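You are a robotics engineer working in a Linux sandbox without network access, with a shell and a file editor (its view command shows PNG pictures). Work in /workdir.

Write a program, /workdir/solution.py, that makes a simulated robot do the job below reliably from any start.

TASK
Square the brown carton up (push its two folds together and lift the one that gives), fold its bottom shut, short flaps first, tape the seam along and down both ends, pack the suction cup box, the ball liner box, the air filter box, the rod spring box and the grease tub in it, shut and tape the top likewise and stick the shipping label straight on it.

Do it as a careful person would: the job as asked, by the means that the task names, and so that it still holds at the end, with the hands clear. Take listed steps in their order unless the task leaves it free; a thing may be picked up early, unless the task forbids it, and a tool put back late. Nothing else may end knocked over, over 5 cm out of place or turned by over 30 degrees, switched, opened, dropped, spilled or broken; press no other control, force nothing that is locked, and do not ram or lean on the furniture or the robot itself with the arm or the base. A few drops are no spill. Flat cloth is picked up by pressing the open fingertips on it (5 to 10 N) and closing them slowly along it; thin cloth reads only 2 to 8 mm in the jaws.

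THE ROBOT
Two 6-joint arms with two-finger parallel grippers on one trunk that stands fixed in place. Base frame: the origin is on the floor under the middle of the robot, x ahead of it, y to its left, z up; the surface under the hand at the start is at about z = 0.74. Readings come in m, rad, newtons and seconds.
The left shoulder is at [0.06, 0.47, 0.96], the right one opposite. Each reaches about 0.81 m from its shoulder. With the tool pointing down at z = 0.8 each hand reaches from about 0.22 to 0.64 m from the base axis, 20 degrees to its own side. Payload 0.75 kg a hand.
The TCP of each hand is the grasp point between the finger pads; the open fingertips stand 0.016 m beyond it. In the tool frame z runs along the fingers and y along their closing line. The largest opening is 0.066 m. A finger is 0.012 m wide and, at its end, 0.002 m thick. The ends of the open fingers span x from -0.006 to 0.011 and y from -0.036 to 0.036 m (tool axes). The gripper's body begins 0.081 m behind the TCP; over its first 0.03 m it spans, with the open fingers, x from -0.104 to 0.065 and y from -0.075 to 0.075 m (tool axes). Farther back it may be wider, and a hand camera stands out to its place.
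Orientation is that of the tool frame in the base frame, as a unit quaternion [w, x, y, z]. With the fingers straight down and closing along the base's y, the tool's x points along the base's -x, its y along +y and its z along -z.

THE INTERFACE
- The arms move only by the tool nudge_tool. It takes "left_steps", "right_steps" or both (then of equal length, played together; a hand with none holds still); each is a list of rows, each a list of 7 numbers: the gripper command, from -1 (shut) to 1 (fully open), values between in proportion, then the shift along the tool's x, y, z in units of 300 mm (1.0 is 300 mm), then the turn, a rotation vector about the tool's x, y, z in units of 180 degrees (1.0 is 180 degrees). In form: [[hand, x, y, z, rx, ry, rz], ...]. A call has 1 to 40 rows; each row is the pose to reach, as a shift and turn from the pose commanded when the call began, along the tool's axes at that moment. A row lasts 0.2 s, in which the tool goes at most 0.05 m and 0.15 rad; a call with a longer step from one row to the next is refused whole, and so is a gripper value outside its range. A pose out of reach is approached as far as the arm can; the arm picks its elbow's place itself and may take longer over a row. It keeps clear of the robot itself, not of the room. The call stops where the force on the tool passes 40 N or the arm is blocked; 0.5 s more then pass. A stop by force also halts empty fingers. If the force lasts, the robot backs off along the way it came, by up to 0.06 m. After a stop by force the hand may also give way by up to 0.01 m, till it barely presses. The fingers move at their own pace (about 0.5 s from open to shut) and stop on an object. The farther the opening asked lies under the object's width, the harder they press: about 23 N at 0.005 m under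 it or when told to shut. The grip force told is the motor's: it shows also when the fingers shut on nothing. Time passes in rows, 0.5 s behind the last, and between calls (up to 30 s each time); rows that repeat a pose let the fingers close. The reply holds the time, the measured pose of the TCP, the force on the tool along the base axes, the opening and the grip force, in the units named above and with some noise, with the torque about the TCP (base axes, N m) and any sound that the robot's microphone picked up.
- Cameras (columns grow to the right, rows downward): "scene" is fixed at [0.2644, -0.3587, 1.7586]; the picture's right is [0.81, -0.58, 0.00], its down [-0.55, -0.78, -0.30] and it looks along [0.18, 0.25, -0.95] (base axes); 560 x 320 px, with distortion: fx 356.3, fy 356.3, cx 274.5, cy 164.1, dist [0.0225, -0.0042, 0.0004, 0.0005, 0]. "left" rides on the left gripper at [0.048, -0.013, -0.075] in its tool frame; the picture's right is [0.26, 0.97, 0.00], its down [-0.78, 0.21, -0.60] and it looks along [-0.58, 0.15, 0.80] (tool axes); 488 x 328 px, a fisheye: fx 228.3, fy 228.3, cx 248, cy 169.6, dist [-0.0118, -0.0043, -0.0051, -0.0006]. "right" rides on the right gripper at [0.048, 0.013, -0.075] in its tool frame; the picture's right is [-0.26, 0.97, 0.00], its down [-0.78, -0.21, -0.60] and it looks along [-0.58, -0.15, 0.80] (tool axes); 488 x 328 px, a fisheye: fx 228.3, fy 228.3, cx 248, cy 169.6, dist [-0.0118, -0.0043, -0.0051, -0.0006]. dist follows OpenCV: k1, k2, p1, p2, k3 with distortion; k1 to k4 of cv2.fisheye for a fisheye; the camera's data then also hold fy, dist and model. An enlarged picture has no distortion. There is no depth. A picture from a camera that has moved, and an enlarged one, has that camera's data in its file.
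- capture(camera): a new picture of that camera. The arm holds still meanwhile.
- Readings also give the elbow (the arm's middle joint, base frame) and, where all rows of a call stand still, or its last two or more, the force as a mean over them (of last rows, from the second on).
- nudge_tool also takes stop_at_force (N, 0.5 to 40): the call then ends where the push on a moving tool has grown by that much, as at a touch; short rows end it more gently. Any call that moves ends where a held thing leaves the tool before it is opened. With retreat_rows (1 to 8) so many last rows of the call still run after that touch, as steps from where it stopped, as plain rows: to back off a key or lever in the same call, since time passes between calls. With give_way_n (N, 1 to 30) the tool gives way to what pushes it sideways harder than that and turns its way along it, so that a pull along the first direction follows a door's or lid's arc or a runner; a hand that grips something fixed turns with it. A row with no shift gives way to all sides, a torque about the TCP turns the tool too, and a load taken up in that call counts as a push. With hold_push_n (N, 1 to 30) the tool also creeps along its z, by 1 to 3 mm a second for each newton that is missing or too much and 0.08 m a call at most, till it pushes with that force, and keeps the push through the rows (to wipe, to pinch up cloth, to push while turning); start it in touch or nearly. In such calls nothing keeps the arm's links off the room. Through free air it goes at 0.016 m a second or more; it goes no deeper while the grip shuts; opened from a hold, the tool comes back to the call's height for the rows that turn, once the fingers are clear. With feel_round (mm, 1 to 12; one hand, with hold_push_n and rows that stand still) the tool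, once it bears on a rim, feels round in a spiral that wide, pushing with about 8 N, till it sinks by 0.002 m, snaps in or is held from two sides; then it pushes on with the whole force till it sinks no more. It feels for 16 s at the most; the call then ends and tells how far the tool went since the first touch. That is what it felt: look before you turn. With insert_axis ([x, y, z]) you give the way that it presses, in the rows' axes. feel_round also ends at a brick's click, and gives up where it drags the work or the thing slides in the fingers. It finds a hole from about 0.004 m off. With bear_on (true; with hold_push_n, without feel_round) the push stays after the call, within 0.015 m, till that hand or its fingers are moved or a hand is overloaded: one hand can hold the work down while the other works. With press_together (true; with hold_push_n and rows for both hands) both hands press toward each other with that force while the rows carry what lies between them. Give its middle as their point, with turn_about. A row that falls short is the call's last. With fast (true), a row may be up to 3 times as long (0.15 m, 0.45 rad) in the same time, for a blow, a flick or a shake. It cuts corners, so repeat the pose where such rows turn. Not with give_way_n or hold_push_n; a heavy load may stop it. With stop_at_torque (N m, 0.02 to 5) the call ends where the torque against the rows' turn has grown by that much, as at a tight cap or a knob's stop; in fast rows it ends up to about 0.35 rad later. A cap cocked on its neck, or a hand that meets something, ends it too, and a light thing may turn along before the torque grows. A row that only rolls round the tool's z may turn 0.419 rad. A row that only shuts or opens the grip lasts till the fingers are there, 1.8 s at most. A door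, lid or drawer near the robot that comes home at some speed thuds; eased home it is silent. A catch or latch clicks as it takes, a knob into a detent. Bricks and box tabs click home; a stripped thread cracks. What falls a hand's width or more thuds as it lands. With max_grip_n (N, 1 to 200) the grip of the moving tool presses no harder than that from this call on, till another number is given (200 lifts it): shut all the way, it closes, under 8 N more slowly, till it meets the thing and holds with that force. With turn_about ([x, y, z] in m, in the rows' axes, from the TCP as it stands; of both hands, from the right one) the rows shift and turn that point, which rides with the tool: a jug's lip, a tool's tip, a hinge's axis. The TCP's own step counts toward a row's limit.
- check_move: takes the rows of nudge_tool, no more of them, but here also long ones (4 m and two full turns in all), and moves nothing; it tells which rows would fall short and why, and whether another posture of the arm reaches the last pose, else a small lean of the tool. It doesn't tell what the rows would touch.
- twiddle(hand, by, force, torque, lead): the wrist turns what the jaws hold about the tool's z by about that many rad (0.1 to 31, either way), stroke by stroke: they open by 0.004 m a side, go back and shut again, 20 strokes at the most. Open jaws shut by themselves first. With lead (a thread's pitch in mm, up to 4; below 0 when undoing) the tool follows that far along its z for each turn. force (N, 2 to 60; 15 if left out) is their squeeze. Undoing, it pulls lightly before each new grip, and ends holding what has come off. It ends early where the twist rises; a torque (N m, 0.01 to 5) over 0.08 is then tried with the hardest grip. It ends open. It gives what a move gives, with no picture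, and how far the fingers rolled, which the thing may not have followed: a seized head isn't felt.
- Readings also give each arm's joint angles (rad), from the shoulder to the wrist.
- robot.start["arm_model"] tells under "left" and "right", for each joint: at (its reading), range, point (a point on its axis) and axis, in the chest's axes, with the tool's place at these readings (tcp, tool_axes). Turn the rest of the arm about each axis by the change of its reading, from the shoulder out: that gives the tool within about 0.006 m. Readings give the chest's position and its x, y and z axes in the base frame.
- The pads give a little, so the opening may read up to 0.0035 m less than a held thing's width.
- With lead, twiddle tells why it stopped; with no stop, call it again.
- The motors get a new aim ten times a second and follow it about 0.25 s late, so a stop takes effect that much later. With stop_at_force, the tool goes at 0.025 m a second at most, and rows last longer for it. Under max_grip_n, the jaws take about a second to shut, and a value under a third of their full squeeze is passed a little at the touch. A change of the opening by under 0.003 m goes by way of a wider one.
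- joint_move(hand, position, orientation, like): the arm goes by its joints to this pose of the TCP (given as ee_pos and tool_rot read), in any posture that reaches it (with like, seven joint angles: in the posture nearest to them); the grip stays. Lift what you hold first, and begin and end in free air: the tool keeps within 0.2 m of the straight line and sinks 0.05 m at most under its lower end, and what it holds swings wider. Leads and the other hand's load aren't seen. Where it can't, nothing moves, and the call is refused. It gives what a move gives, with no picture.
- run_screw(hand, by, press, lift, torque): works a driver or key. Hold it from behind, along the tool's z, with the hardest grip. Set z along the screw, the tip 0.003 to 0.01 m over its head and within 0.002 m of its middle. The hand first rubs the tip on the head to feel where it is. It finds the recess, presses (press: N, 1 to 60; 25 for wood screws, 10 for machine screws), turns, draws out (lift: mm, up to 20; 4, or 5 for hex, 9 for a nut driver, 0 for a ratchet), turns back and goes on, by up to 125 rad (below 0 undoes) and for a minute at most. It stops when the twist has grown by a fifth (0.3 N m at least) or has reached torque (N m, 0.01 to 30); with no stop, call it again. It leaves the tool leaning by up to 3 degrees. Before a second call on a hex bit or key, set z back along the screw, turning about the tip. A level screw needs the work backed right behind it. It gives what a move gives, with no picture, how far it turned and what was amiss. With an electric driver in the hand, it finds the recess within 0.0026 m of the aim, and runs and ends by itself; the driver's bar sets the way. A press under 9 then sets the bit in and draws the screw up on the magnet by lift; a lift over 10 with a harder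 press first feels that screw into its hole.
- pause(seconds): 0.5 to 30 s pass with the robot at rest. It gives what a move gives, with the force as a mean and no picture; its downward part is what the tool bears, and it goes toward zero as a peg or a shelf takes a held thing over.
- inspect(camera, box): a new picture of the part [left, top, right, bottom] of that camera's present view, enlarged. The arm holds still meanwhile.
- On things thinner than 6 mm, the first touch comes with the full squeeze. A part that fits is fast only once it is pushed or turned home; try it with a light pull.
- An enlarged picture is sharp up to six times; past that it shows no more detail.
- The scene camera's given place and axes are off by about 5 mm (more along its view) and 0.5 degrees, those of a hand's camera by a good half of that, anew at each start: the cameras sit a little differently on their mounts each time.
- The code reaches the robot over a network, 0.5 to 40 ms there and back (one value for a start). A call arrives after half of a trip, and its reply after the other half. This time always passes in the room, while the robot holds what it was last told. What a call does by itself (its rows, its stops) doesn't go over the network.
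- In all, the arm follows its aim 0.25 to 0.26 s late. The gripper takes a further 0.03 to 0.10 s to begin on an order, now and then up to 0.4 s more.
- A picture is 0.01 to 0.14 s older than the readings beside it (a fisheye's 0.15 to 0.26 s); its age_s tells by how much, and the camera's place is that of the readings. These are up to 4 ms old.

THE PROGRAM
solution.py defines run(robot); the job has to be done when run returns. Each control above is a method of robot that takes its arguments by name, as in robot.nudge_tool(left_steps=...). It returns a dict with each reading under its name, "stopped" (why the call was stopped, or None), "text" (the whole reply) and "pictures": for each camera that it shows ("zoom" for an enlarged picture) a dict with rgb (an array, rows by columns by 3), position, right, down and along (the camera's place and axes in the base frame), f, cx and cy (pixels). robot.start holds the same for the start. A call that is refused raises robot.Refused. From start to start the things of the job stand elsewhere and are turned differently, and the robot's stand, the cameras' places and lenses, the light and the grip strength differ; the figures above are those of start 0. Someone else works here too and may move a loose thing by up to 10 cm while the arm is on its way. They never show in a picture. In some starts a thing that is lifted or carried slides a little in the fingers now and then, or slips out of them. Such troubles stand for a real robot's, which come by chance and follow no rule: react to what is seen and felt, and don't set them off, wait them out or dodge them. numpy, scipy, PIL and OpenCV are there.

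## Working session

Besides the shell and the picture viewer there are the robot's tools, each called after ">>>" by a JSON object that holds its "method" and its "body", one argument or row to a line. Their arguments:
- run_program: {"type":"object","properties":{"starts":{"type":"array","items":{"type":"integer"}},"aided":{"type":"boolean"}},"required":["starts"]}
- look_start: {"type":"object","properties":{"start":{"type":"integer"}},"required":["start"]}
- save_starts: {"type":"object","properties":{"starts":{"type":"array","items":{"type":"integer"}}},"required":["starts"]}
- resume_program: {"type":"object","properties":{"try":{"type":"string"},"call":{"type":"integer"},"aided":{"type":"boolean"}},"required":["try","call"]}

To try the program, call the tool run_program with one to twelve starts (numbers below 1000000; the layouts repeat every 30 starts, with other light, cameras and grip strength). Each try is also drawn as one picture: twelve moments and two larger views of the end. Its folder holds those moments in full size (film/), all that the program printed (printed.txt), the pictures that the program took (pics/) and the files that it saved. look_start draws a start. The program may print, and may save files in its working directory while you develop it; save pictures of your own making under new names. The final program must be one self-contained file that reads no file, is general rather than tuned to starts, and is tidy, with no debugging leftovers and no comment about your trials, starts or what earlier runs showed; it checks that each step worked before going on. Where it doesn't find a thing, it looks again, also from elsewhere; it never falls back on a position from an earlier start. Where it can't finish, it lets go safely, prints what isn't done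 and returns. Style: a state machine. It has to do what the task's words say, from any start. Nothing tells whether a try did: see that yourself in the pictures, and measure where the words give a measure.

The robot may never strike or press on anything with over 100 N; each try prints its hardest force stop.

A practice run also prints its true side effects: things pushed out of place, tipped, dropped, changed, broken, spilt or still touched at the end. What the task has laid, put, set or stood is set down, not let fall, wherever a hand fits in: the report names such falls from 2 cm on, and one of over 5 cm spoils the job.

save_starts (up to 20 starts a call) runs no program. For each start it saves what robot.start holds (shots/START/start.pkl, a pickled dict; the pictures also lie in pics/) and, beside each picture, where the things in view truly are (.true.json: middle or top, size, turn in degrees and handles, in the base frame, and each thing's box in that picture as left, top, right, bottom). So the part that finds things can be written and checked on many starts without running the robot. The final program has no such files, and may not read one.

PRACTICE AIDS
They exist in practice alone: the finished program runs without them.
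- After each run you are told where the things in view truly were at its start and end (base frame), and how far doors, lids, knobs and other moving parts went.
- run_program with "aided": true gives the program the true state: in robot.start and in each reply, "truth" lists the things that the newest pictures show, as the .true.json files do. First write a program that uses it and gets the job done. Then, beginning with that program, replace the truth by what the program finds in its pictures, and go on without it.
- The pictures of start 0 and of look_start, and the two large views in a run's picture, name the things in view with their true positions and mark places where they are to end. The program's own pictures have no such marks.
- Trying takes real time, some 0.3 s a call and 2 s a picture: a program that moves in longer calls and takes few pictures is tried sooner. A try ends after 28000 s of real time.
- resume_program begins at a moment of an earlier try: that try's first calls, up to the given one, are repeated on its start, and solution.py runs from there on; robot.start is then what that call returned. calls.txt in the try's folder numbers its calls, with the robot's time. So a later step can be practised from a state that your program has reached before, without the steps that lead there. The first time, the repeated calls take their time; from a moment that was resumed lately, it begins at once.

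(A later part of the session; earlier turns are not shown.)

```bash
cd /workdir; cat f/d_vision.py
```

```text
# ---------------------------------------------------------------- pictures

# hue, its tolerance and the least strength, in the plane of log(red / green) and log(green / blue)
TINTS = {'teal': (174, 14, 0.28), 'green': (142, 16, 0.25), 'blue': (235, 20, 0.3), 'red': (6, 20, 0.45),
         'yellow': (82, 11, 0.62), 'tape': (58, 24, 0.66)}
SHADE = {'teal': 14, 'green': 16}
DEPTHS = V(0.0005, 0.001, 0.002, 0.004)[:, None, None]
BINS = 12


def ramp(value):
    return np.clip(value + 0.5, 0, 1).astype(np.float32)


def sample(image, uv):
    points = uv.reshape(-1, 2).astype(np.float32)
    padded = np.resize(points, (len(points) // 1000 + 1, 1000, 2)) if len(points) > 1000 else points[None]
    return cv2.remap(image, padded, None, cv2.INTER_LINEAR).ravel()[:len(points)].reshape(uv.shape[:-1])


class Picture:
    """A picture, the true place of its camera, and which pixels the arms leave free."""

    def __init__(self, data, turn, shift, blockers=()):
        self.data, self.size = data, V(*data['rgb'].shape[1::-1])
        self.focal, self.middle = V(data['f'], data.get('fy', data['f'])), V(data['cx'], data['cy'])
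        self.fisheye, self.dist = data.get('model') == 'fisheye', data.get('dist', np.zeros(5))
        self.place(turn, shift)
        self.rgb = cv2.GaussianBlur(data['rgb'].astype(np.float32), (0, 0), 0.7)
        log = np.log(self.rgb + 8)
        self.colour = np.dstack([log.mean(2), log[..., 0] - log[..., 1], log[..., 1] - log[..., 2]])
        self.free, self.cache = np.ones(log.shape[:2], np.float32), {}
        if blockers:
            grid = np.dstack(np.meshgrid(*[np.linspace(0, n, int(n / 5)) for n in self.size]))
            hidden = Solids(blockers).hide(self.eye + 1.5 * self.rays(grid).reshape(-1, 3), self.eye, 0.003)
            self.free = cv2.resize(1 - hidden.reshape(grid.shape[:2]).astype(np.float32), log.shape[1::-1])
        if self.fisheye:
            fingers = self.tint('dark') * ramp((0.25 - np.hypot(self.colour[..., 1], self.colour[..., 2])) / 0.1)
            self.free *= 1 - cv2.dilate(cv2.erode(fingers, np.ones((5, 5))), np.ones((11, 11)))
        self.free[:3] = self.free[-3:] = self.free[:, :3] = self.free[:, -3:] = 0

    def place(self, turn, shift):
        self.eye = self.data['position'] + shift
        self.axes = turn @ np.column_stack([self.data[name] for name in ('right', 'down', 'along')])

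    def stretch(self, r):
        k = self.dist
        return 1 + r * r * (k[0] + r * r * (k[1] + r * r * (k[2] + r * r * k[3] if self.fisheye else k[4])))

    def project(self, points):
        local = (points - self.eye) @ self.axes
        side = np.linalg.norm(local[..., :2], axis=-1, keepdims=True) + 1e-12
        r = np.arctan2(side, local[..., 2:]) if self.fisheye else side / np.maximum(local[..., 2:], 1e-3)
        return self.middle + self.focal * local[..., :2] / side * r * self.stretch(np.minimum(r, 1.5))

    def rays(self, uv):
        plane = (uv - self.middle) / self.focal
        r = seen = np.linalg.norm(plane, axis=-1, keepdims=True) + 1e-12
        for _ in range(6):
            r = seen / self.stretch(np.minimum(r, 1.5))
        angle = r if self.fisheye else np.arctan(r)
        return np.concatenate([plane / seen * np.sin(angle), np.cos(angle)], -1) @ self.axes.T

    def on_plane(self, uv, z):
        ray = self.rays(uv)
        return self.eye + ray * (z - self.eye[2]) / ray[..., 2:]

    def tint(self, name, slack=0):
        """How far each pixel has a colour, from 0 to 1; with slack, also as it looks in the shade."""
        if (name, slack) not in self.cache:
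            _, a, b = self.colour.transpose(2, 0, 1)
            strength = np.hypot(a, b)
            if name == 'dark':
                level = ramp((48 - self.rgb.max(2) + 0.65 * self.rgb.min(2)) / 36)
            else:
                hue, tolerance, least = TINTS[name]
                off = abs(wrap(np.degrees(np.arctan2(b, a)) - hue + slack / 2))
                glare = np.interp(self.rgb.max(2), (180, 250), (1, 1 if name == 'tape' else 0.6))
                level = ramp((tolerance + slack - off) / 8) * ramp((strength - least * glare) / 0.2)
            if name in TINTS:
                filled = np.zeros_like(level)
                for contour in cv2.findContours((level > 0.4).astype(np.uint8), cv2.RETR_EXTERNAL, cv2.CHAIN_APPROX_SIMPLE)[0]:
                    hull = cv2.convexHull(contour)
                    if cv2.contourArea(contour) > 0.55 * cv2.contourArea(hull) > 0:
                        cv2.fillConvexPoly(filled, hull, 1.0)
                level = np.maximum(level, cv2.erode(filled, np.ones((3, 3))))
            self.cache[name, slack] = level
        return self.cache[name, slack]

    def blobs(self, shown, z):
        """The patches where something shows, laid on a level plane: middle and area."""
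        mask = cv2.morphologyEx((shown * self.free > 0.5).astype(np.uint8), cv2.MORPH_CLOSE, np.ones((3, 3)))
        found = []
        for contour in cv2.findContours(mask, cv2.RETR_LIST, cv2.CHAIN_APPROX_SIMPLE)[0]:
            if cv2.contourArea(contour) > 20 and self.rays(contour[:, 0])[:, 2].max() < -0.2:
                moments = cv2.moments(cv2.convexHull(self.on_plane(contour[:, 0], z)[:, :2].astype(np.float32) * 1000))
                found.append((V(moments['m10'], moments['m01']) / moments['m00'] / 1000, moments['m00'] / 1e6))
        return found

    def outline(self, vertices, loose=0):
        """Points on a convex body's outline, and outward steps of one metre; not between the last loose vertices."""
        uv = self.project(vertices)
        first = cv2.convexHull(uv.astype(np.float32), returnPoints=False)[:, 0]
        second = np.roll(first, -1)
        side = uv[second] - uv[first]
        ends = np.r_[0, np.cumsum(np.linalg.norm(side, axis=1) * (np.minimum(first, second) < len(uv) - loose))]
        marks = (np.arange(72) + 0.5) / 72 * ends[-1]
        n = np.searchsorted(ends, marks) - 1
        points = uv[first[n]] + side[n] * ((marks - ends[n]) / np.diff(ends)[n])[:, None]
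        normals = side[n, ::-1] * V(1, -1) / np.linalg.norm(side[n], axis=1, keepdims=True)
        return points, normals * self.focal[0] / norm(vertices.mean(0) - self.eye)

    def contrast(self, tint, points, normals):
        """For points of an outline: by how much more the colour shows inside than outside, and whether they are in view."""
        level, free = self.tint(tint, SHADE.get(tint, 0)), sample(self.free, points)
        steps = DEPTHS.reshape(-1, *[1] * points.ndim) * normals
        return (sample(level, points - steps) - sample(level, points + steps)).mean(0) * free, free

    def match(self, tint, vertices):
        """How well a body of one colour fits, and how much of its outline is in view."""
        points, normals = self.outline(vertices)
        contrast, free = self.contrast(tint, points, normals)
        step = normals / norm(normals[0])
        inner, outer = (cv2.remap(self.colour, (points + s * step).astype(np.float32)[None], None, cv2.INTER_LINEAR)[0] for s in (-1, 1))
        sharp = np.linalg.norm(inner - outer, axis=1) * sample(self.tint(tint, SHADE.get(tint, 0)), points - 4 * step) * free
        return (contrast + np.sqrt(sharp)).mean() / 1.6, free.mean()

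    def cover(self, tint, vertices):
        """How much of a body, just inside its corners, shows its colour."""
        uv = self.project(0.9 * vertices + 0.1 * vertices.mean(0))
        free = sample(self.free, uv)
        return sample(self.tint(tint), uv) @ free / (free.sum() + 1)

    def edges(self, blur):
        """For each direction across it, how much of an edge runs through each pixel: up to 0.9, below 0 on bare ground."""
        if blur not in self.cache:
            smooth = cv2.GaussianBlur(self.colour * np.float32([1, 4, 3]), (0, 0), blur)
            gx, gy = (cv2.Sobel(smooth, cv2.CV_32F, *order) * (blur + 0.7) / 8 for order in ((1, 0), (0, 1)))
            xx, xy, yy = (gx * gx).sum(2), (gx * gy).sum(2), (gy * gy).sum(2)
            free = self.free * (1 - cv2.dilate(cv2.erode(ramp((self.tint('dark') - 0.6) * 5) * ramp(
                (0.2 - np.hypot(self.colour[..., 1], self.colour[..., 2])) / 0.05), np.ones((5, 5))), np.ones((11, 11))))
            layers = []
            for c, s, _ in map(heading, np.arange(BINS) * 180 / BINS):
                across = np.maximum(c * c * xx + 2 * c * s * xy + s * s * yy, 0)
                strength = np.maximum(np.sqrt(across) - 1.5 * np.sqrt(np.maximum(xx + yy - across, 0)), 0)
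                layers.append((strength / (strength + 0.04) - 0.1) * free)
            self.cache[blur] = np.vstack(layers).astype(np.float32)
        return self.cache[blur]

    def support(self, points, runs, blur, shifts=None):
        """How much of an edge shows at points of lines that run a given way; with shifts, for each of them."""
        uv = self.project(points)
        run = self.project(points + 0.001 * runs) - uv
        layer = np.round((np.arctan2(run[:, 1], run[:, 0]) / math.pi + 0.5) * BINS) % BINS
        if shifts is not None:
            uv = uv + sum(shifts[:, n, None, None] * (self.project(points + 0.01 * axis) - uv) / 0.01
                          for n, axis in enumerate((AHEAD, LEFT)))
        return sample(self.edges(blur), np.clip(uv, 0, self.size - 1) + layer[:, None] * V(0, self.size[1]))


def climb(score, start, steps, scales=(4, 2, 1, 0.5, 0.25)):
    """The nearest peak of a score."""
    x = np.array(start, float)
    best = score(x)
    for scale in scales:
        for _ in range(8):
            before = best
            for step in np.vstack([np.diag(steps), -np.diag(steps)]) * scale:
                if step.any() and (value := score(x + step)) > best:
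                    x, best = x + step, value
            if best == before:
                break
    return x


def grid(reach, step):
    line = np.arange(-reach, reach + step / 2, step)
    return np.dstack(np.meshgrid(line, line)).reshape(-1, 2)


# ---------------------------------------------------------------- finding things

def fit_room(picture):
    """The table's near edge, its left edge, and boxes for the table, the wall and what else stands there for good."""
    def plan(image, xs, ys):
        """An image laid on the table, with no value where it is hidden."""
        uv = picture.project(np.stack(np.meshgrid(xs, ys, [TABLE], indexing='ij'), -1)[:, :, 0])
        return np.ma.masked_where(sample(picture.free, uv) < 0.9, sample(image, uv))

    def edge(line, rows):
        """Where wood begins along a line."""
        level = np.ma.median(rows, axis=1)
        steps = [level[n:n + 4].mean() - level[n - 4:n].mean() for n in range(4, len(line) - 4)]
        return line[4 + np.argmax([step or 0 for step in steps])]

    wood = picture.colour[..., 1] + picture.colour[..., 2]
    xs, ys = np.arange(0.17, 0.42, 0.005), np.arange(0.42, -0.05, -0.005)
    left = edge(ys, plan(wood, np.arange(0.4, 0.9, 0.01), ys).T)
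    near = edge(xs, plan(wood, xs, left - np.arange(0.02, 0.85, 0.01)))
    xs, ys = np.arange(0.56, 0.95, 0.005), left - np.arange(0.2, 0.84, 0.01)
    bare = plan(wood, xs, ys)
    pale = (bare < np.ma.median(bare[:12]) / 2).filled(False) & (plan(picture.colour[..., 0], xs, ys) > 4.5).filled(False)
    sheet = cv2.morphologyEx(pale.astype(np.uint8), cv2.MORPH_OPEN, np.ones((3, 3)))
    fronts = np.column_stack([xs[sheet.argmax(0)], ys])[sheet.any(0)]
    room = [PLATFORM, block((near, 1.2), (left - 0.935, left), (0, TABLE)), block((near, 1.2), (left + 0.028, 1), (0, 0.81)),
            block((-0.5, 1.2), (left - 1.2, left - 0.935), (0, 2))]
    lines = [(np.abs(fronts @ heading(yaw)[:2] - away) < 0.008, yaw, away)
             for yaw in range(-20, 21, 2) for away in np.arange(0.5, 0.9, 0.004)]
    on_line, yaw, away = max(lines, key=lambda line: line[0].sum())
    if on_line.sum() >= 12:
        span = fronts[on_line] @ heading(yaw + 90)[:2]
        axes = rotz(yaw) @ rot(LEFT, -BOARD_SLOPE)
        foot = heading(yaw) * away + heading(yaw + 90) * (span.min() + span.max()) / 2 + UP * TABLE
        room.append(Box(foot + axes @ V(0.2, 0, -0.04), axes, V(0.205, np.ptp(span) / 2 + 0.04, 0.045)))
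    return near, left, room


def fit_good(picture, good, floor=TABLE):
    """The good's box, or None where it is not plainly seen."""
    def match(x):
        return picture.match(good.tint, good_shape(good, good_box(good, *x, floor)))

    found = []
    for middle, area in picture.blobs(picture.tint(good.tint), floor + good.size[2] / 1500):
        if 0.35 < area / (good.size[0] * good.size[1] / 1e6) < 2.8:
            yaw = max(range(0, 180, 10), key=lambda angle: match((*middle, angle))[0])
            x = climb(lambda x: match(x)[0], (*middle, yaw), V(0.001, 0.001, 0 if good == TUB else 2))
            score, seen = match(x)
            box = good_box(good, *x, floor)
            lid = picture.project(box.centre + (CORNERS * box.half * V(0.6, 0.6, 0)) @ box.axes.T + UP * box.half[2])
            if seen > 0.55 and score > 0.35 * seen and sample(picture.tint(good.tint), lid).mean() > 0.5:
                found.append((score, tuple(x)))
    return good_box(good, *max(found)[1], floor) if found else None


def fit_label(picture, z=LABEL_Z):
    """The label at a height, as a flat box whose x points away from the robot, or None."""
    def box(x):
        return Box(V(x[0], x[1], z), rotz(x[2]), LABEL_HALF)

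    def score(x):
        points, normals = picture.outline(corners(box(x)))
        inner, outer = (sample(blue, points + sign * DEPTHS * normals) for sign in (-1, 1))
        return (np.minimum((inner - outer) / (inner[-1] + 10), 0.45) * sample(picture.free, points)).mean()

    blue, found = picture.rgb[..., 2].copy(), []
    for least in (110, 140, 170, 200):
        for middle, area in picture.blobs(picture.rgb.min(2) > least, z):
            if 0.6 < area / (4 * LABEL_HALF[0] * LABEL_HALF[1]) < 1.5 and norm(middle - WORK_AREA.centre[:2]) < 0.5:
                yaw = max(range(-90, 90, 5), key=lambda angle: score((*middle, angle)))
                found.append(climb(score, (*middle, yaw), V(0.001, 0.001, 1)))
    best = max(found, key=score, default=None)
    return box(best) if found and score(best) > 0.18 else None


def gun_match(picture, p, R, looks):
    return sum(picture.match(tint, p + shape @ R.T)[0] for tint, shape in looks)


def roll_lines(p, R, eye):
    """Points on the rims and sides of the tape roll that show from the eye, and the way that each line runs."""
    eye, points, runs = (eye - p) @ R - ROLL, [], []
    ring = np.array([heading(angle) for angle in range(0, 360, 4)])
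    for side in (1, -1):
        shown = ring[(ring @ eye > ROLL_RADIUS) | (side * eye[2] > 0.024)]
        tangent = heading(bearing(eye) + side * math.degrees(math.acos(ROLL_RADIUS / norm(eye * FLAT))))
        points += [ROLL_RADIUS * shown + UP * side * 0.024, ROLL_RADIUS * tangent + np.linspace(-0.022, 0.022, 12)[:, None] * UP]
        runs += [np.cross(UP, shown), np.tile(UP, (12, 1))]
    return p + (ROLL + np.vstack(points)) @ R.T, np.vstack(runs) @ R.T


def fit_gun(picture):
    """The pose of the tape gun as it lies on the table, or None."""
    def pose(x):
        return V(x[0], x[1], GUN_Z) - rotz(x[2]) @ ROLL, rotz(x[2])

    def score(x):
        return gun_match(picture, *pose(x), GUN_LOOKS)

    found = []
    for middle, area in picture.blobs(picture.tint('red'), GUN_Z + 0.026):
        if 0.0025 < area < 0.006:
            yaw = max(range(-90, 90, 3), key=lambda angle: score((*middle, angle)))
            found.append(climb(score, (*middle, yaw), V(0.001, 0.001, 0.5)))
    best = max(found, key=score, default=None)
    return pose(best) if found and score(best) > 1.3 else None


def gun_shift(picture, p, R):
    """How far the lying gun is off a pose, by its red parts."""
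    def score(shift):
        place = p + V(*shift, 0)
        covered = [picture.cover(tint, place + shape @ R.T) for tint, shape in GUN_LOOKS[::2]]
        return gun_match(picture, place, R, GUN_LOOKS[::2]) + sum(covered)

    starts = [V(0, 0)] + sorted(grid(0.048, 0.008), key=score)[-4:]
    return V(*max((climb(score, start, V(0.001, 0.001)) for start in starts), key=score), 0)


def box_lines(boxes, eye, hiders=None):
    """Points on the long edges of thin boxes that show from the eye, and the way that each edge runs."""
    points, runs = [], []
    for box in boxes:
        for axis, other in ((0, 2), (2, 0)):
            line = np.linspace(-1, 1, int(box.half[axis] / 0.004) + 3)[1:-1, None] * box.half[axis] * box.axes[:, axis]
            for s, t in itertools.product((1, -1), repeat=2):
                points.append(box.centre + line + s * box.half[1] * box.axes[:, 1] + t * box.half[other] * box.axes[:, other])
                runs.append(np.broadcast_to(box.axes[:, axis], line.shape))
    points, runs = np.vstack(points), np.vstack(runs)
    shown = ~Solids(hiders or boxes).hide(points, eye, -0.0004)
    return points[shown], runs[shown]


def flat_lines(tube):
    """The outline of the flat carton and the slots between its flaps."""
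    length, half = 2 * FLAT_HALF[0], FLAT_HALF[1]
    lines = [((0, -0.05), (0, 0.05)), ((length, -0.05), (length, 0.05))]
    for s in (1, -1):
        lines += [((x, s * 0.055), (x, s * (half - 0.006))) for x in (0.003, 0.158, 0.164, length - 0.003)]
        lines += [((0.005, s * (half - 0.002)), (0.155, s * (half - 0.002))), ((0.168, s * half), (length - 0.005, s * half))]
    axes = rotz(tube.yaw)[:, :2]
    parts = [np.linspace(a, b, int(math.dist(a, b) / 0.006)) @ axes.T for a, b in lines]
    return (tube.fold + UP * 0.0085 + np.vstack(parts),
            np.vstack([np.broadcast_to(unit(part[-1] - part[0]), part.shape) for part in parts]))


def search(picture, guesses, lines, reach, blur=2.0):
    """Among these shapes, each shifted over the table by up to reach, the one whose edges show best."""
    shifts, found = grid(reach, 0.002 * blur if reach > 0.1 else 0.003), []
    for guess in guesses:
        scores = picture.support(*lines(guess), blur, shifts).sum(1)
        dx, dy = shifts[scores.argmax()]
        found.append((scores.max(), guess._replace(x=guess.x + dx, y=guess.y + dy)))
    return [shape for _, shape in sorted(found, reverse=True)]


def refine(picture, shape, lines, steps, scales=(2, 1, 0.4)):
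    """The nearest fit of a shape's edges, its score, and the mean support of the edges that are in view."""
    def score(x):
        return picture.support(*lines(type(shape)(*x)), 0.9).sum()

    shape = type(shape)(*climb(score, shape, steps, scales).tolist())
    free = sample(picture.free, picture.project(lines(shape)[0]))
    return score(shape), score(shape) / max(free.sum(), 0.4 * len(free)), shape


def fit_flat(picture, middle, reach, yaws):
    """The flat carton, sought round a place, or None."""
    guesses = [Tube(*(middle - heading(yaw) * FLAT_HALF[0])[:2], yaw, 2) for yaw in yaws]
    found = search(picture, guesses, flat_lines, reach, 3.0 if reach > 0.1 else 2.0)[:3]
    _, quality, tube = max(refine(picture, guess, flat_lines, V(0.001, 0.001, 0.3, 0), (4, 2, 1, 0.4)) for guess in found)
    return tube if quality > 0.32 else None


def fit_tube(picture, guess):
    """The opened carton as it lies, or None."""
    def lines(tube):
        return box_lines(tube.boxes(), picture.eye)

    found = search(picture, [guess._replace(yaw=guess.yaw + turn) for turn in range(-16, 17, 2)], lines, 0.06)[:4]
    _, quality, tube = max(refine(picture, tube, lines, V(0.001, 0.001, 0.4, 0)) for tube in found)
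    return tube if quality > 0.22 else None


def fit_carton(picture, guess, flaps, reach, turn, least):
    """The standing carton near a guess, or None; flaps gives the range of angles for each flap that is to be measured."""
    def lines(carton):
        return box_lines(carton.boxes(), picture.eye)

    def with_flaps(carton):
        for side, (low, high) in flaps.items():
            def score(option, side=side):
                points, runs = box_lines([option.flap(side)], picture.eye, option.boxes())
                return picture.support(points, runs, 0.9).sum() / (len(points) + 15) if len(points) else 0

            carton = max((carton._replace(**{side: angle}) for angle in np.arange(low, high + 1, 2.0)), key=score)
        return carton

    guesses = [guess._replace(yaw=guess.yaw + angle) for angle in np.arange(-turn, turn + 1, 1.5)]
    steps = V(0.001, 0.001, 0.4, 0.7, *[1.5 * (side in flaps) for side in SIDES], 0)
    fits = [refine(picture, with_flaps(carton), lines, steps) for carton in search(picture, guesses, lines, reach)[:2]]
    carton = search(picture, [max(fits)[2]], lines, 0.012)[0]
    _, quality, carton = max(fits + [refine(picture, with_flaps(carton), lines, steps)])
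    return with_flaps(carton) if quality > least else None


def tape_signs(picture, points, across):
    """By how much the colour differs, at each of these points of the carton's middle line, from the bare card to its sides."""
    steps = np.r_[np.linspace(-0.014, 0.014, 8), np.linspace(0.045, 0.07, 4), np.linspace(-0.07, -0.045, 4)]
    uv = picture.project(np.array(points)[:, None] + steps[:, None] * across)
    hue = np.stack([sample(picture.colour[..., n], uv) for n in (1, 2)])
    return tape_contrast(np.hypot(*(np.median(hue[..., :8], 2) - np.median(hue[..., 8:], 2))))


def tape_contrast(values):
    return values


def finger_shape(p, R, width, side):
    """The last 25 mm of a finger; the last four points are where it is cut off."""
    sections = [(x, side * (width / 2 + y), z) for xs, ys, z in (((-0.0013, 0.0057), (0, 0.002), 0.0163),
                                                                ((-0.0098, 0.0147), (0.002, 0.011), -0.009)) for x in xs for y in ys]
    return p + np.array(sections) @ R.T


def find_fingers(picture, p, R, width, reach):
    """Where the two fingertips show in a picture: (place in the tool frame, pixel) for each that is plainly seen."""
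    outlines = [picture.outline(finger_shape(p, R, width, side), loose=4) for side in (1, -1)]
    scale = norm(outlines[0][1][0])

    def best(parts, shifts):
        scores = sum(picture.contrast('dark', points + shifts[:, None], normals)[0].mean(1) for points, normals in parts)
        return shifts[scores.argmax()], scores.max()

    common, _ = best(outlines, grid(reach, 0.001) * scale)
    found = []
    for side, outline in zip((1, -1), outlines):
        shift, _ = best([outline], common + grid(0.005, 0.0005) * scale)
        shift, score = best([outline], shift + grid(0.0005, 0.000125) * scale)
        tip = V(0.002, side * width / 2, 0.012)
        if score > 0.35:
            found.append((tip, picture.project(p + R @ tip) + shift))
    return found


def solve_errors(arms, sights, touches):
    """The scene camera's turn and shift and both arms' joint offsets, from fingertips seen and the table touched."""
    def pose(x, hand, angles):
        return arms[hand].kin.pose(angles + x[6:].reshape(2, 6)[HANDS.index(hand)])

    def misfit(x):
        out = [x / np.r_[[0.007] * 3, 0.005, 0.005, 0.009, np.tile([0.012, 0.012, 0.012, 0.035, 0.035, 0.035], 2)] * 0.7]
        for hand, angles, picture, fingers in sights:
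            p, R = pose(x, hand, angles)
            picture.place(rmat(x[:3]), x[3:6])
            out += [(picture.project(p + R @ tip) - uv) * norm(p - picture.eye) / picture.focal[0] / 0.0008 for tip, uv in fingers]
        for hand, angles in touches:
            p, R = pose(x, hand, angles)
            out.append([(hand_points(p, R, 0)[:, 2].min() + 0.0005 - TABLE) / 0.0006])
        return np.concatenate(out)

    result = least_squares(misfit, np.zeros(18), loss='soft_l1', x_scale=0.01, max_nfev=40)
    return result.x, float(np.median(np.abs(misfit(result.x)[18:]))) * 0.0008
```

```bash
cd /workdir; sed -n 1,330p f/g_job.py
```

```text
# ---------------------------------------------------------------- the job, as a state machine

class Job(Bench):
    """Each state looks at what it works on, does its part, checks it and names the next state."""

    TRIES = 4
    AFTER_TROUBLE = {'slide_flat': 'make_room', 'square_up': 'make_room', 'fold_right': 'fold_left', 'hold_flaps': 'fold_left',
                     'seat_gun': 'take_gun', 'tape': 'fold_left', 'check_tape': 'fold_left'}
    LEFT_HOLDS_ON = 'take_gun', 'seat_gun', 'lay_label'

    def __init__(self, robot):
        super().__init__(robot)
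        self.shots, self.flat_goal, self.push_wanted = [], None, 18.0
        self.face, self.packed = 'bottom', []       # the carton's face that is up, and the goods that are in it
        self.seat, self.gun_place = None, None      # how the gun sits in the hand, and where it has to go back to
        self.gun_grip, self.label_grip, self.tape_whole = 23.0, None, False
        self.failures, self.flaws = Counter(), []

    def run(self, state='survey'):
        for _ in range(150):
            try:
                state = getattr(self, state)()
            except Trouble as trouble:
                print(f'{state}: {trouble}')
                stage = state, self.face, len(self.packed)
                self.failures[stage] += 1
                going_on = self.failures[stage] < self.TRIES
                self.let_go(['right'] if going_on and state in self.LEFT_HOLDS_ON else HANDS)
                if not going_on:
                    break
                state = self.AFTER_TROUBLE.get(state, state)
            if state == 'done':
                break
        if state != 'done':
            self.flaws.append(f'the job stopped at "{state}", at the carton\'s {self.face} with {len(self.packed)} goods packed')
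        print(f'Not done: {"; ".join(self.flaws)}.' if self.flaws else 'The carton is packed, taped and labelled.')

    def let_go(self, hands):
        """Put back what is held, free the hands and take them out of the way."""
        for hand in hands:
            arm = self.arms[hand]
            for _ in range(2):
                try:
                    if hand == 'right' and self.seat and arm.width > 0.015:
                        self.arms.move(0.06, right=raised(arm.goal, 0.04))
                        self.put_gun_back()
                    if self.in_hand and self.in_hand[0] == hand:
                        self.arms.move(0.08, **{hand: raised(arm.goal, max(0.0, 0.985 - arm.goal[0][2]))})
                        self.set_down(*self.in_hand)
                    arm.load, self.seat = [], None if hand == 'right' else self.seat
                    if arm.goal[0][2] < 1.02:
                        self.arms.grip(hand, min(OPEN, max(arm.opening, arm.width + 0.012)), 3)
                        p, R = arm.goal
                        back = p - 0.04 * R[:, 2] + 0.01 * UP
                        self.arms.move(0.06, **{hand: [(back, R), (back + 0.05 * UP, R)]})
                except Trouble as trouble:
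                    print(f'letting go: {trouble}')
                try:
                    self.go(hand, self.parks(hand)[0])
                    break
                except Trouble as trouble:
                    print(f'letting go: {trouble}')

    # ---- where the carton is worked on

    def standing_place(self):
        return Carton(max(0.41, self.near + 0.11), -0.115, 102, 0, 0, 0, 0, 0, Carton.ON_FLAPS)

    def closing_place(self, face):
        if face == 'top':
            return self.packing_place()._replace(x=0.43, y=-0.14, yaw=144)
        return self.standing_place()._replace(x=max(0.385, self.near + 0.08), y=-0.15, yaw=145)

    def packing_place(self):
        return Carton(max(0.41, self.near + 0.1), -0.155, 128, 0, 0, 0, 0, 0, Carton.ON_BOTTOM)

    # ---- states

    def survey(self):
        self.near, self.left, self.room = fit_room(self.look(outline_of([WORK_AREA]), 1, allowed=0))
        self.find_goods()
        self.find_label()
        self.find_gun()
        self.find_flat()
        self.extra = [block((0.25, 0.7), (-0.5, 0.3), (TABLE, 0.77))]
        return 'show_fingers'

    def show_fingers(self):
        self.shots = []
        for hand in HANDS:
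            arm = self.arms[hand]
            for posture in self.showing_postures(hand):
                self.go(hand, posture)
                self.arms.grip(hand, OPEN, 1)
                self.shots.append((hand, arm.angles, arm.width, self.shown(self.enlarged(arm.tip[None], 0.075), masked=False)))
            self.go(hand, self.parks(hand)[0])
        for reach in (0.028, 0.012):
            self.learn(self.shots, [], reach)
        if self.learn(self.shots, [], 0.003) > 0.002:
            raise Trouble('the fingertips do not show where the joints put them')
        self.extra = []
        return 'touch_table'

    def touch_table(self):
        self.find_goods()
        self.find_flat()
        touches = []
        for hand in HANDS:
            for key in self.touching_keys(hand):
                self.perform([stroke(0.12, **{hand: [raised(key, 0.1), raised(key, 0.03)]})], **{hand: 1})
                self.touch(hand, key)
                touches.append((hand, self.arms[hand].angles))
                self.arms.move(**{hand: raised(key, 0.1)})
            self.go(hand, self.parks(hand)[0])
        self.learn(self.shots, touches, 0.002)
        self.shots = []
        return 'make_room'

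    def make_room(self):
        """Choose where to open the carton, and move the goods that would be in the way or out of reach later on."""
        self.find_goods()
        self.find_gun()
        self.find_flat()
        packing = self.packing_place()._replace(left=SPREAD_REST, right=SPREAD_REST)
        later = [Box(place.centre + UP * TABLE, rotz(place.yaw), V(HALF_LENGTH + 0.02, half, 0.05))
                 for place, half in ((self.standing_place(), HALF_WIDTH + 0.02), (self.closing_place('bottom'), HALF_WIDTH + 0.035),
                                     (packing, HALF_WIDTH + 0.075))]
        self.flat_goal, swept = self.place_to_open(later)
        taken = swept + later

        def merit(good, box):
            """How well a good could be taken from a place when its turn comes, or None."""
            feeder = [part._replace(half=part.half + 0.003) for part in placed([FEEDER], *self.label[:2]) + [self.label]]
            carton = [part._replace(half=part.half + 0.006) for part in packing.bulk()]
            solids = Solids(self.room + feeder + carton + [self.goods[other] for other in GOODS[GOODS.index(good) + 1:]])
            ways = self.grasps('right', good, box, solids, packing_grasps(good)) or \
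                self.grasps('left', good, box, solids, relay_grasps(good))[1:]
            return ways[0][0] if ways else None

        for _ in range(2 * len(GOODS)):
            blocking = [good for good in GOODS if Solids(taken).gap(good_shape(good, self.goods[good])) < 0]
            amiss = blocking + [good for good in GOODS if good not in blocking and merit(good, self.goods[good]) is None]
            if not amiss or not self.shift_one(amiss, taken, merit):
                break
            self.find_goods()
        if blocking:
            raise Trouble(f'there is no way to move the {blocking[0].name}')
        return 'slide_flat'

    def shift_one(self, goods, taken, merit):
        """Move one of these goods, or else a neighbour that hems one in, or else slide one; whether there was a way."""
        around = [self.goods[good]._replace(half=V(0.07, 0.07, 0.05)) for good in goods]
        neighbours = [good for good, box in self.goods.items() if good not in goods and Solids(around).gap(corners(box)) < 0]
        for good in goods + neighbours:
            if way := self.plan_shift(good, HANDS, taken + around * (good in neighbours), merit):
                self.shift(good, *way)
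                return True
        return any(map(self.free_up, goods))

    def place_to_open(self, later):
        """The place for the flat carton that needs the least moving of it and of the goods, and the room that it sweeps."""
        flat, gun, feeder = self.tube, placed(GUN_BOXES, *self.gun), placed([FEEDER], *self.label[:2]) + [self.label]
        fixed = Solids(self.room[2:] + feeder + gun)
        shapes = [shape for good, box in self.goods.items() if Solids(later).gap(shape := good_shape(good, box)) > 0]

        def slab(tube, margin):
            return Box(tube.middle, rotz(tube.yaw), FLAT_HALF + V(margin, margin, 0.03))

        def sweep(goal):
            way = [slab(mix(flat, goal, share), 0.008) for share in (0.5, 1)] if goal != flat else []
            return way + [Box(goal.fold - goal.along * 0.027, rotz(goal.yaw), V(0.048, 0.066, 0.05))]

        def rim(tube):
            return skin(slab(tube, 0)._replace(half=FLAT_HALF * FLAT), 0.04) + UP * 0.004

        def elbow_room(tube):
            left, right = (hand_points(*key[:3]) for key in beside_folds(tube, 0))
            return min(Solids(feeder).gap(left) - 0.014, Solids(gun).gap(right))

        options = []
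        for (dx, dy), turn in itertools.product(grid(0.12, 0.015), range(-45, 46, 5)):
            yaw = flat.yaw + turn
            goal = Tube(*(flat.middle + V(dx, dy, 0) - heading(yaw) * norm((flat.middle - flat.fold) * FLAT))[:2].tolist(), yaw, flat.angle)
            if math.hypot(dx, dy) < 0.001 and not turn:
                options.append((-0.4, flat))
            elif -105 < yaw < -60 and min(goal.x, (goal.fold + goal.along * 0.4)[0]) > self.near + 0.07:
                options.append((10 * math.hypot(dx, dy) + abs(turn) / 40, goal))
        found, room = [], min(0.006, fixed.gap(rim(flat)))
        for cost, goal in sorted(options):
            if found and cost > min(found)[0]:
                break
            margin = 0.004 if goal == flat or self.flat_goal else 0.012
            if self.strength(goal) < self.push_wanted + 100 * margin or elbow_room(goal) < margin or \
                    min(fixed.gap(rim(mix(flat, goal, share))) for share in (0.5, 1)) < room - 1e-6:
                continue
            solids = Solids(sweep(goal))
            cost += sum(solids.gap(shape) < 0 for shape in shapes)
            if found and cost > min(found)[0]:
                continue
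            tube = opened(goal)
            works = [[together(0, [beside_folds(goal, 0)])] + raising_walls(goal), standing(tube, self.standing_place())]
            works += [dragging(flat, goal, self.arms.shoulders)] if goal != flat else []
            if all(map(self.reaches, works)):
                found.append((cost, goal))
        if not found:
            self.push_wanted -= 2
            raise Trouble('there is no place to open the carton')
        return min(found)[1], sweep(min(found)[1])

    def slide_flat(self):
        if self.flat_goal == self.tube:
            return 'square_up'
        self.perform(dragging(self.tube, self.flat_goal, self.arms.shoulders), left=0, right=0)
        self.tube = self.flat_goal
        return 'make_room'

    def strength(self, flat):
        return min(self.arms[hand].strength(key[0], flat.along) for hand, key in zip(HANDS, beside_folds(flat, 0)))

    def square_up(self):
        flat, arms = self.tube, self.arms
        start = [together(0.12, [beside_folds(flat, 0.1), beside_folds(flat, 0.03)])]
        self.approach(start + [together(0, [squeezing(flat, (0, 0), 0, 0)])] + raising_walls(flat), left=0, right=0)
        self.play(start)
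        floors = []
        for hand, key in zip(HANDS, beside_folds(flat, 0)):
            self.touch(hand, key)
            floors.append(arms[hand].tip[2] - TABLE)
            arms.move(0.03, **{hand: raised(key, floors[-1] + 0.001)})
        if max(map(abs, floors)) > 0.006:
            raise Trouble('a finger came down on the carton')
        self.play([stroke(0.02, left=fold_key(flat, 'left', -0.016, floors[0] - 0.002, press=5)),
                   together(0.02, [squeezing(flat, floors, 8, 0)], 2)])
        strength = min(self.strength(flat), 32)
        for push in np.linspace(15, strength, math.ceil((strength - 15) / 4.5) + 1):
            self.push_wanted = max(self.push_wanted, min(push + 4, 29))
            self.play([together(0.03, [squeezing(flat, floors, 9, 0.03), squeezing(flat, floors, push, 0.03)], 2)])
            span = norm(arms.left.tip - arms.right.tip)
            self.play([together(0.025, [squeezing(flat, floors, push, 0.065)], 2)])
            if norm(arms.left.tip - arms.right.tip) < span - 0.025:
                raise Trouble('the fold has slipped off the fingers')
            if norm(arms.left.tip - arms.right.tip) < span - 0.004:
                break
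        else:
            self.play([together(0.03, [squeezing(flat, floors, 7, 0.065), squeezing(flat, floors, 7, 0.004), beside_folds(flat, 0.005)])])
            raise Trouble('the fold did not give')
        self.play(raising_walls(flat, floors))
        self.tube = opened(flat)
        return 'stand_up'

    def stand_up(self):
        try:
            self.find_tube()
        except Trouble:
            self.find_flat()
            return 'make_room'
        goal = self.standing_place()
        strokes = standing(self.tube, goal)
        self.approach(strokes, left=0, right=0)
        self.play(strokes)
        self.tube, self.carton = None, goal
        return 'fold_short'

    def align(self, goal):
        """Slide the standing carton to a place."""
        for allowed in (0.008, 0.014, 0.022):
            if norm(self.carton.centre - goal.centre) < allowed and abs(self.carton.yaw - goal.yaw) < 300 * allowed:
                return
            goal = self.carton._replace(x=goal.x, y=goal.y, yaw=goal.yaw)
            strokes = pulling(self.carton, goal)
            self.approach(strokes, right=1)
            self.play(strokes[:2])
            self.carton = goal
            self.play(strokes[2:])
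            self.find_carton()

    def fold_short(self):
        self.find_carton()
        if not self.reaches(folding_short(self.carton)):
            self.align(self.standing_place())
        self.perform(folding_short(self.carton), left=0, right=0)
        self.carton = self.carton._replace(near=SHORT_REST, far=SHORT_REST, skew=self.carton.skew / 3)
        self.find_carton(near=(0, 76), far=(0, 76))
        if min(self.carton.near, self.carton.far) < 45:
            raise Trouble('a short flap did not stay folded')
        return 'fold_left'

    def fold(self, side, stages):
        """Play the stages of folding a long flap, and keep track of where it would spring back to."""
        for strokes, rest in zip(stages, (-90, 8, 35)):
            self.carton = self.carton._replace(**{side: max(getattr(self.carton, side), rest)})
            self.play(strokes)
        self.carton = self.carton._replace(near=90, far=90, **{side: 90})

    def fold_left(self):
        """The right hand ends up on the left flap; flaps that have been shut before only need pressing down."""
        shut = [side for side in ('left', 'right') if getattr(self.carton, side) >= SHUT_REST]
        self.carton = self.carton._replace(**dict.fromkeys(shut, SHUT_REST))
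        self.find_carton()
        if 'right' in shut:
            self.perform(pressing(self.carton, 0, 0.018, OPEN), right=1)
            self.carton = self.carton._replace(left=90, right=90)
            return 'hold_flaps'
        self.align(self.closing_place(self.face))
        if shut:
            self.perform(pressing(self.carton, 0.032, 0.012, 0), right=1)
            self.carton = self.carton._replace(left=90)
        else:
            stages = folding_left(self.carton)
            self.approach(sum(stages, []) + folding_right(self.carton, self.arms.right.goal)[0], right=1, left=-1)
            self.fold('left', stages)
        return 'fold_right'

    def fold_right(self):
        self.find_carton(free=[])
        stages = folding_right(self.carton, self.arms.right.goal)
        self.approach(sum(stages, []), left=-1)
        self.fold('right', stages)
        return 'hold_flaps'

    def hold_flaps(self):
        """The left hand takes the flaps over; both hands first slide the carton back if it has strayed too far for the gun."""
        self.find_carton(free=['left'])
        carton, goal = self.carton, self.closing_place(self.face)
        self.perform(self.first_in_reach((straddling(carton, lean) for lean in (35, 45, 55)), 1), left=1)
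        if not self.taping_way(carton, DROOPED._replace(droop=54)):
            self.carton = carton._replace(x=goal.x, y=goal.y, yaw=goal.yaw)
            self.play(carrying([self.arms[hand].goal for hand in HANDS], carton, self.carton))
```

```bash
cd /workdir; sed -n 331,602p f/g_job.py
```

```text
        self.arms.move(0.1, right=[raised(self.arms.right.goal, 0.058), flap_press(self.carton, -0.1, 0.1, OPEN)])
        return 'take_gun'

    def taping_way(self, carton, seat):
        """The least leans with which the gun gets up the far end and the left hand steadies the carton, or None."""
        tilt = next((tilt for tilt in (0, 4, 8, 12) if self.reaches(sum(taping(carton, seat, tilt), []), 1, -0.1)), None)
        lean = next((lean for lean in (55, 64, 72) if self.reaches(steadying(carton, lean), 1, -0.1)), None)
        return None if None in (tilt, lean) else (tilt, lean)

    def gun_draw(self, place):
        """How far the gun has to be drawn back from a place, to be tipped up within reach."""
        def reach(draw):
            return self.reaches([stroke(0, right=gun_arc(place, 60, 15, draw - 0.015))], 1)

        return next(filter(reach, np.arange(0, 0.15, 0.015)), 0.15)

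    def take_gun(self):
        self.find_gun(free=['right'])
        arm, (p, R) = self.arms.right, self.gun
        waist = bearing(PICKED.tool(p, R)[0] - arm.kin.shoulder)
        twist, middle = max(0, waist + 9 - bearing(R[:, 0])), p + R @ V(PICKED.along, 0.035, 0)
        place = middle + rotz(twist) @ (p - middle), rotz(twist) @ R
        key, draw = (*gun_arc(place, 0, 0), 0.055), self.gun_draw(place)
        lift = [gun_arc(place, angle, angle / 4, draw) for angle in range(10, 61, 10)]
        self.approach([stroke(0, right=[raised(key, 0.1), key, *lift])], right=1)
        self.arms.move(right=raised(key, 0.045), hold=1)
        shift = self.correction('tape gun', p, gun_shift(self.view_from('right'), p, R))
        key, *lift = [(point + shift, axes) for point, axes, *_ in (key, *lift)]
        self.arms.settle('right')
        self.arms.move(0.04, right=[raised(key, 0.042), key], hold=1)
        self.arms.settle('right')
        self.arms.grip('right', 0)
        self.check_gun()
        self.gun_place = self.gun_place or (place[0] + shift, place[1])
        with self.arms.eased('right', self.gun_grip):
            self.arms.move(0.08, right=lift)
            self.hold_gun(DROOPED)
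            self.arms.glide('right', arm.aim - V(0, 0.2, 0, 0, 0, 0))
        self.check_gun()
        self.gun = None
        return 'seat_gun'

    def seat_gun(self):
        """The gun has to swing down till its handle bears on the hand; a grip that holds it up is eased."""
        arm, hanging = self.arms.right, self.arms.right.aim
        for _ in range(4):
            self.measure_seat()
            if self.seat.droop > 42:
                return 'tape'
            self.go('right', hanging)
            self.gun_grip = max(8, 0.74 * min(self.gun_grip + 4, arm.squeeze))
            with self.arms.eased('right', self.gun_grip):
                self.arms.grip('right', 0, 8)
            self.hold_gun(DROOPED)
        raise Trouble('the tape gun does not settle in the hand')

    def hold_gun(self, seat):
        self.seat, self.arms.right.load = seat, placed(GUN_BOXES, *seat.gun(np.zeros(3), np.eye(3)))
        self.check_gun()

    def check_gun(self):
        if not 0.017 < self.arms.right.width < 0.026:
            self.seat, self.arms.right.load = None, []
            raise Trouble('the tape gun is not in the hand')

    def measure_seat(self):
        """Show the gun to the scene camera, to learn how it sits in the hand."""
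        arm, options = self.arms.right, []
        solids, rim = Solids(self.obstacles() + self.arms.left.boxes()), outline_of(self.carton.boxes()[:4])
        for x, y, z, yaw, lean in itertools.product((0.44, 0.52), (-0.44, -0.36, -0.28), (0.9, 0.97), (130, 160), (30, 50, 70)):
            p, R = gun_upright(V(x, y, z), heading(yaw), lean)
            q = self.posture('right', [self.seat.tool(p, R)], 1)[0]
            if q is not None and arm.kin.ease(q) > 0.1 and solids.gap(arm.points(q)) > 0.03:
                points = p + np.vstack([shape for _, shape in GUN_LOOKS]) @ R.T
                uv = self.view.project(points)
                hidden = Solids(arm.boxes(q, bare=True) + self.arms.left.boxes()).hide(points, self.view.eye, 0.005)
                lost = (hidden | (uv < 5).any(1) | (uv > self.view.size - 5).any(1)).mean()
                options.append((lost + 0.5 * self.hidden('right', rim, q) - 0.3 * unit(self.view.eye - p) @ R[:, 2], tuple(q)))
        for _, q in sorted(options)[:2]:
            self.go('right', V(*q))
            self.arms.grip('right', 0, 2)
            picture = self.shown(self.enlarged(outline_of(placed(GUN_BOXES, *self.seat.gun(*arm.pose))), 0.03), masked=False)
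            if seat := fit_seat(picture, arm.pose):
                return self.hold_gun(seat)
        raise Trouble('the tape gun is not to be seen in the hand')

    def tape(self):
        """The roll rips while tape is being laid, so the roller presses on the near end till that is heard."""
        self.find_carton(free=[])
        carton, way = self.carton, self.taping_way(self.carton, self.seat)
        if not way:
            raise Trouble('the seam is out of reach')
        far, along, near = taping(carton, self.seat, way[0])
        self.approach(far + along + near, right=1)
        self.arms.settle('right')
        self.arms.heard.clear()
        self.play(far)
        p, R = self.arms.left.goal
        self.arms.move(0.08, left=[(p + UP * 0.05, R), (p + UP * 0.08 + carton.along * 0.05 + carton.across * 0.12, R)])
        self.perform(steadying(carton, way[1]), left=1)
        self.play(along)
        for press in (2.5, 5, 7.5):
            near, rips = taping(carton, self.seat, way[0], press)[2], self.arms.heard.count('rip')
            self.play(near[:1])
            if self.arms.heard.count('rip') > rips:
                break
        self.tape_whole = 'snap' not in self.arms.heard
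        self.play(near[1:])
        self.check_gun()
        self.arms.move(0.08, left=raised(self.arms.left.goal, 0.1))
        self.put_gun_back()
        return 'check_tape'

    def check_tape(self):
        """Look along the seam and down both ends; a short tape is gone over again, twice at the most."""
        self.find_carton()
        carton, bare = self.carton, []
        seam = np.array([carton.at(along, 0, CARD / 2) for along in np.linspace(-0.09, 0.09, 7)])
        signs = tape_signs(self.look(outline_of(carton.boxes()[:4]), allowed=0), seam, carton.across)
        if not self.tape_whole or (signs < 0.03).sum() > 2:
            bare.append('along the seam')
        for hand, side, sign, turn in (('left', 'near', 1, -25), ('right', 'far', -1, 135)):
            self.perform(eyeing(hand, carton.at(sign * OUTSIDE), heading(carton.yaw + turn), 0.06), **{hand: 1})
            points = [carton.at(sign * OUTSIDE, 0, -down) for down in (0.024, 0.032)]
            if tape_signs(self.view_from(hand), points, carton.across).max() < 0.07:
                bare.append(f'down the {side} end')
        if bare:
            flaw = f'tape is missing {" and ".join(bare)} of the {self.face}'
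            if self.failures['check_tape', self.face, len(self.packed)] < 2:
                raise Trouble(flaw)
            self.flaws.append(flaw)
        return 'take_label' if self.face == 'top' else 'bring_round'

    def put_gun_back(self):
        for draw in self.gun_draw(self.gun_place) + V(0, 0.02, 0.04):
            lower = [gun_arc(self.gun_place, angle, max(0, angle - 40) / 2, draw) for angle in (55, 45, 40, 30, 20, 10, 5, 0)]
            if self.reaches(way := [stroke(0, right=[raised(lower[0], 0.06), *lower])], 1):
                break
        self.approach(way, right=1)
        self.arms.move(0.06, right=lower, hold=1)
        self.arms.grip('right', 0.05)
        self.gun, self.gun_place, self.seat, self.arms.right.load = self.gun_place, None, None, []
        self.arms.move(right=raised(lower[-1], 0.12))

    def bring_round(self):
        """Carry the carton to where the hands can turn it over."""
        self.find_carton()
        goal = self.standing_place()
        self.perform(tipping(held_at(self.carton, BOTTOM_UP + 0.006), held_at(goal, BOTTOM_UP + 0.006), 0.88, (0, 0)), left=-1, right=0)
        self.carton = self.carton._replace(x=goal.x, y=goal.y, yaw=goal.yaw)
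        return 'lay_on_side'

    def lay_on_side(self):
        self.find_carton()
        goal = self.standing_place()
        self.perform(tipping(held_at(self.carton, BOTTOM_UP), held_at(goal, ON_SIDE), 0.9, (-45, 45)), left=0, right=0)
        self.carton = self.carton._replace(x=goal.x - 0.02, y=goal.y, yaw=goal.yaw)
        return 'set_upright'

    def set_upright(self):
        goal = self.packing_place()._replace(skew=-self.carton.skew)
        self.perform(tipping(held_at(self.standing_place(), ON_SIDE), held_at(goal, UPRIGHT), 0.87, (-45, 41)), left=0, right=0)
        self.carton, self.face = goal, 'top'
        return 'spread'

    def spread(self):
        self.find_carton()
        if norm(self.carton.centre - self.packing_place().centre) > 0.04 and min(self.carton.left, self.carton.right) > -20:
            self.align(self.packing_place())
        self.perform(self.first_in_reach(spreading(self.carton, stretch) for stretch in (15, 25, 35)), left=0, right=0)
        self.carton = self.carton._replace(left=SPREAD_REST, right=SPREAD_REST)
        self.find_carton(left=(-76, 0), right=(-76, 0))
        if max(self.carton.left, self.carton.right) > -40:
            raise Trouble('a long flap did not stay out')
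        self.carton = self.carton._replace(left=SPREAD_REST, right=SPREAD_REST)
        return 'pack'

    def pack(self):
        """Put the next good in its slot; the left hand first brings over one that the right hand cannot take."""
        def ways(good, box):
            return self.grasps('right', good, box, Solids(self.obstacles(but=good)), packing_grasps(good))

        def relays(good, box):
            return len(self.grasps('left', good, box, Solids(self.obstacles(but=good)), relay_grasps(good))) / 30 or None

        good = GOODS[len(self.packed)]
        for _ in range(5):
            self.find_good(good)
            if found := ways(good, self.goods[good]):
                break
            way = self.plan_shift(good, ['left'], [], lambda good, box: (ways(good, box) or [[None]])[0][0]) or \
                self.plan_shift(good, HANDS, [], relays)
            if way:
                self.shift(good, *way)
                self.go(way[0], self.parks(way[0])[0])
            elif not self.free_up(good):
                raise Trouble(f'there is no way to bring the {good.name} over')
        else:
            raise Trouble(f'the {good.name} is still out of reach')
        self.find_carton(free=['left'])
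        x, y, turn, lean, roll = good.slot
        place = self.carton.centre + rotz(self.carton.yaw) @ V(x, y, 0) / 1000
        slot = good_box(good, *place[:2], self.carton.yaw, TABLE + 0.011 + abs(sind(roll)) * good.size[1] / 2000)
        key = good_key(slot, Grasp(turn, lean, roll))
        self.take('right', good, found[0][1])
        self.put('right', good, key, 0.985 - key[0][2], min(OPEN, good.size[1] / 1000 + 0.008))
        self.packed.append(good)
        return 'pack' if len(self.packed) < len(GOODS) else 'gather'

    def gather(self):
        self.find_carton()
        self.perform(gathering(self.carton), left=0, right=0)
        self.carton = self.carton._replace(left=GATHERED_REST, right=GATHERED_REST)
        self.find_carton(left=(-70, 0), right=(-70, 0))
        if min(self.carton.left, self.carton.right) < -40:
            raise Trouble('a long flap is still out')
        self.carton = self.carton._replace(left=GATHERED_REST, right=GATHERED_REST)
        return 'fold_short'

    def take_label(self):
        self.find_carton()
        self.find_label()

        def room(grip):
            swing, peel_bend, lay_bend = grip
            return min(0.008, self.room_for('left', peeling(self.label, swing), self.obstacles(but='label'), peel_bend),
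                       self.room_for('left', sum(labelling(self.carton, swing), []), self.room, lay_bend)) - 0.006 * (peel_bend != lay_bend)

        self.label_grip = swing, bend, _ = max(itertools.product((0, 10, -10, 20, -20, 30, -30, 40), (-1, 1), (-1, 1)), key=room)
        strokes = peeling(self.label, swing)
        self.approach(strokes, left=bend)
        self.play(strokes[:1])
        self.arms.settle('left')
        self.play(strokes[1:])
        left_over = fit_label(self.look(corners(self.label), 0.03, free=['right']))
        if left_over and norm(left_over.centre - self.label.centre) < 0.025:
            raise Trouble('the label is still on its feeder')
        p, R = self.arms.left.goal
        self.arms.left.load = [Box(TIP + (self.label.axes[:, 0] * 0.04 - UP * 0.035) @ R, R.T @ self.label.axes, V(0.045, 0.038, 0.035))]
        return 'lay_label'

    def lay_label(self):
        swing, _, bend = self.label_grip
        lean = 12 if self.reaches(dabbing(self.carton.at(-0.045, LABEL_HALF[1]), self.carton.along, 12), 1) else 2
        laying, leaving = labelling(self.carton, swing, lean)
        self.approach(laying + leaving, left=bend)
        self.play(laying[:1])
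        self.arms.settle('left')
        self.play(laying[1:])
        self.arms.left.load = []
        self.perform(leaving, right=1)
        return 'press_label'

    def press_label(self):
        self.find_carton()
        carton = self.carton
        top = Box(carton.at(), rotz(carton.yaw), V(HALF_LENGTH, HALF_WIDTH, 0))
        label = self.seek('label', lambda picture, _: fit_label(picture, carton.crease + CARD), [top])
        if abs(wrap(bearing(label.axes[:, 0]) - carton.yaw, 180)) > 10 or norm((label.centre - top.centre) * FLAT) > 0.08:
            raise Trouble('the label does not lie straight on the carton')
        middle = label.centre * FLAT + UP * carton.crease
        points = [middle + carton.along * along for along in (0.024, 0.046, 0, -0.042)]
        self.perform(self.first_in_reach([part for point in points for part in dabbing(point, carton.along, lean)]
                                         for lean in (12, 0, -15)), right=1)
        for hand in HANDS:
            self.go(hand, self.parks(hand)[0])
        return 'done'


def run(robot):
    cv2.setNumThreads(1)
    Job(robot).run()
```

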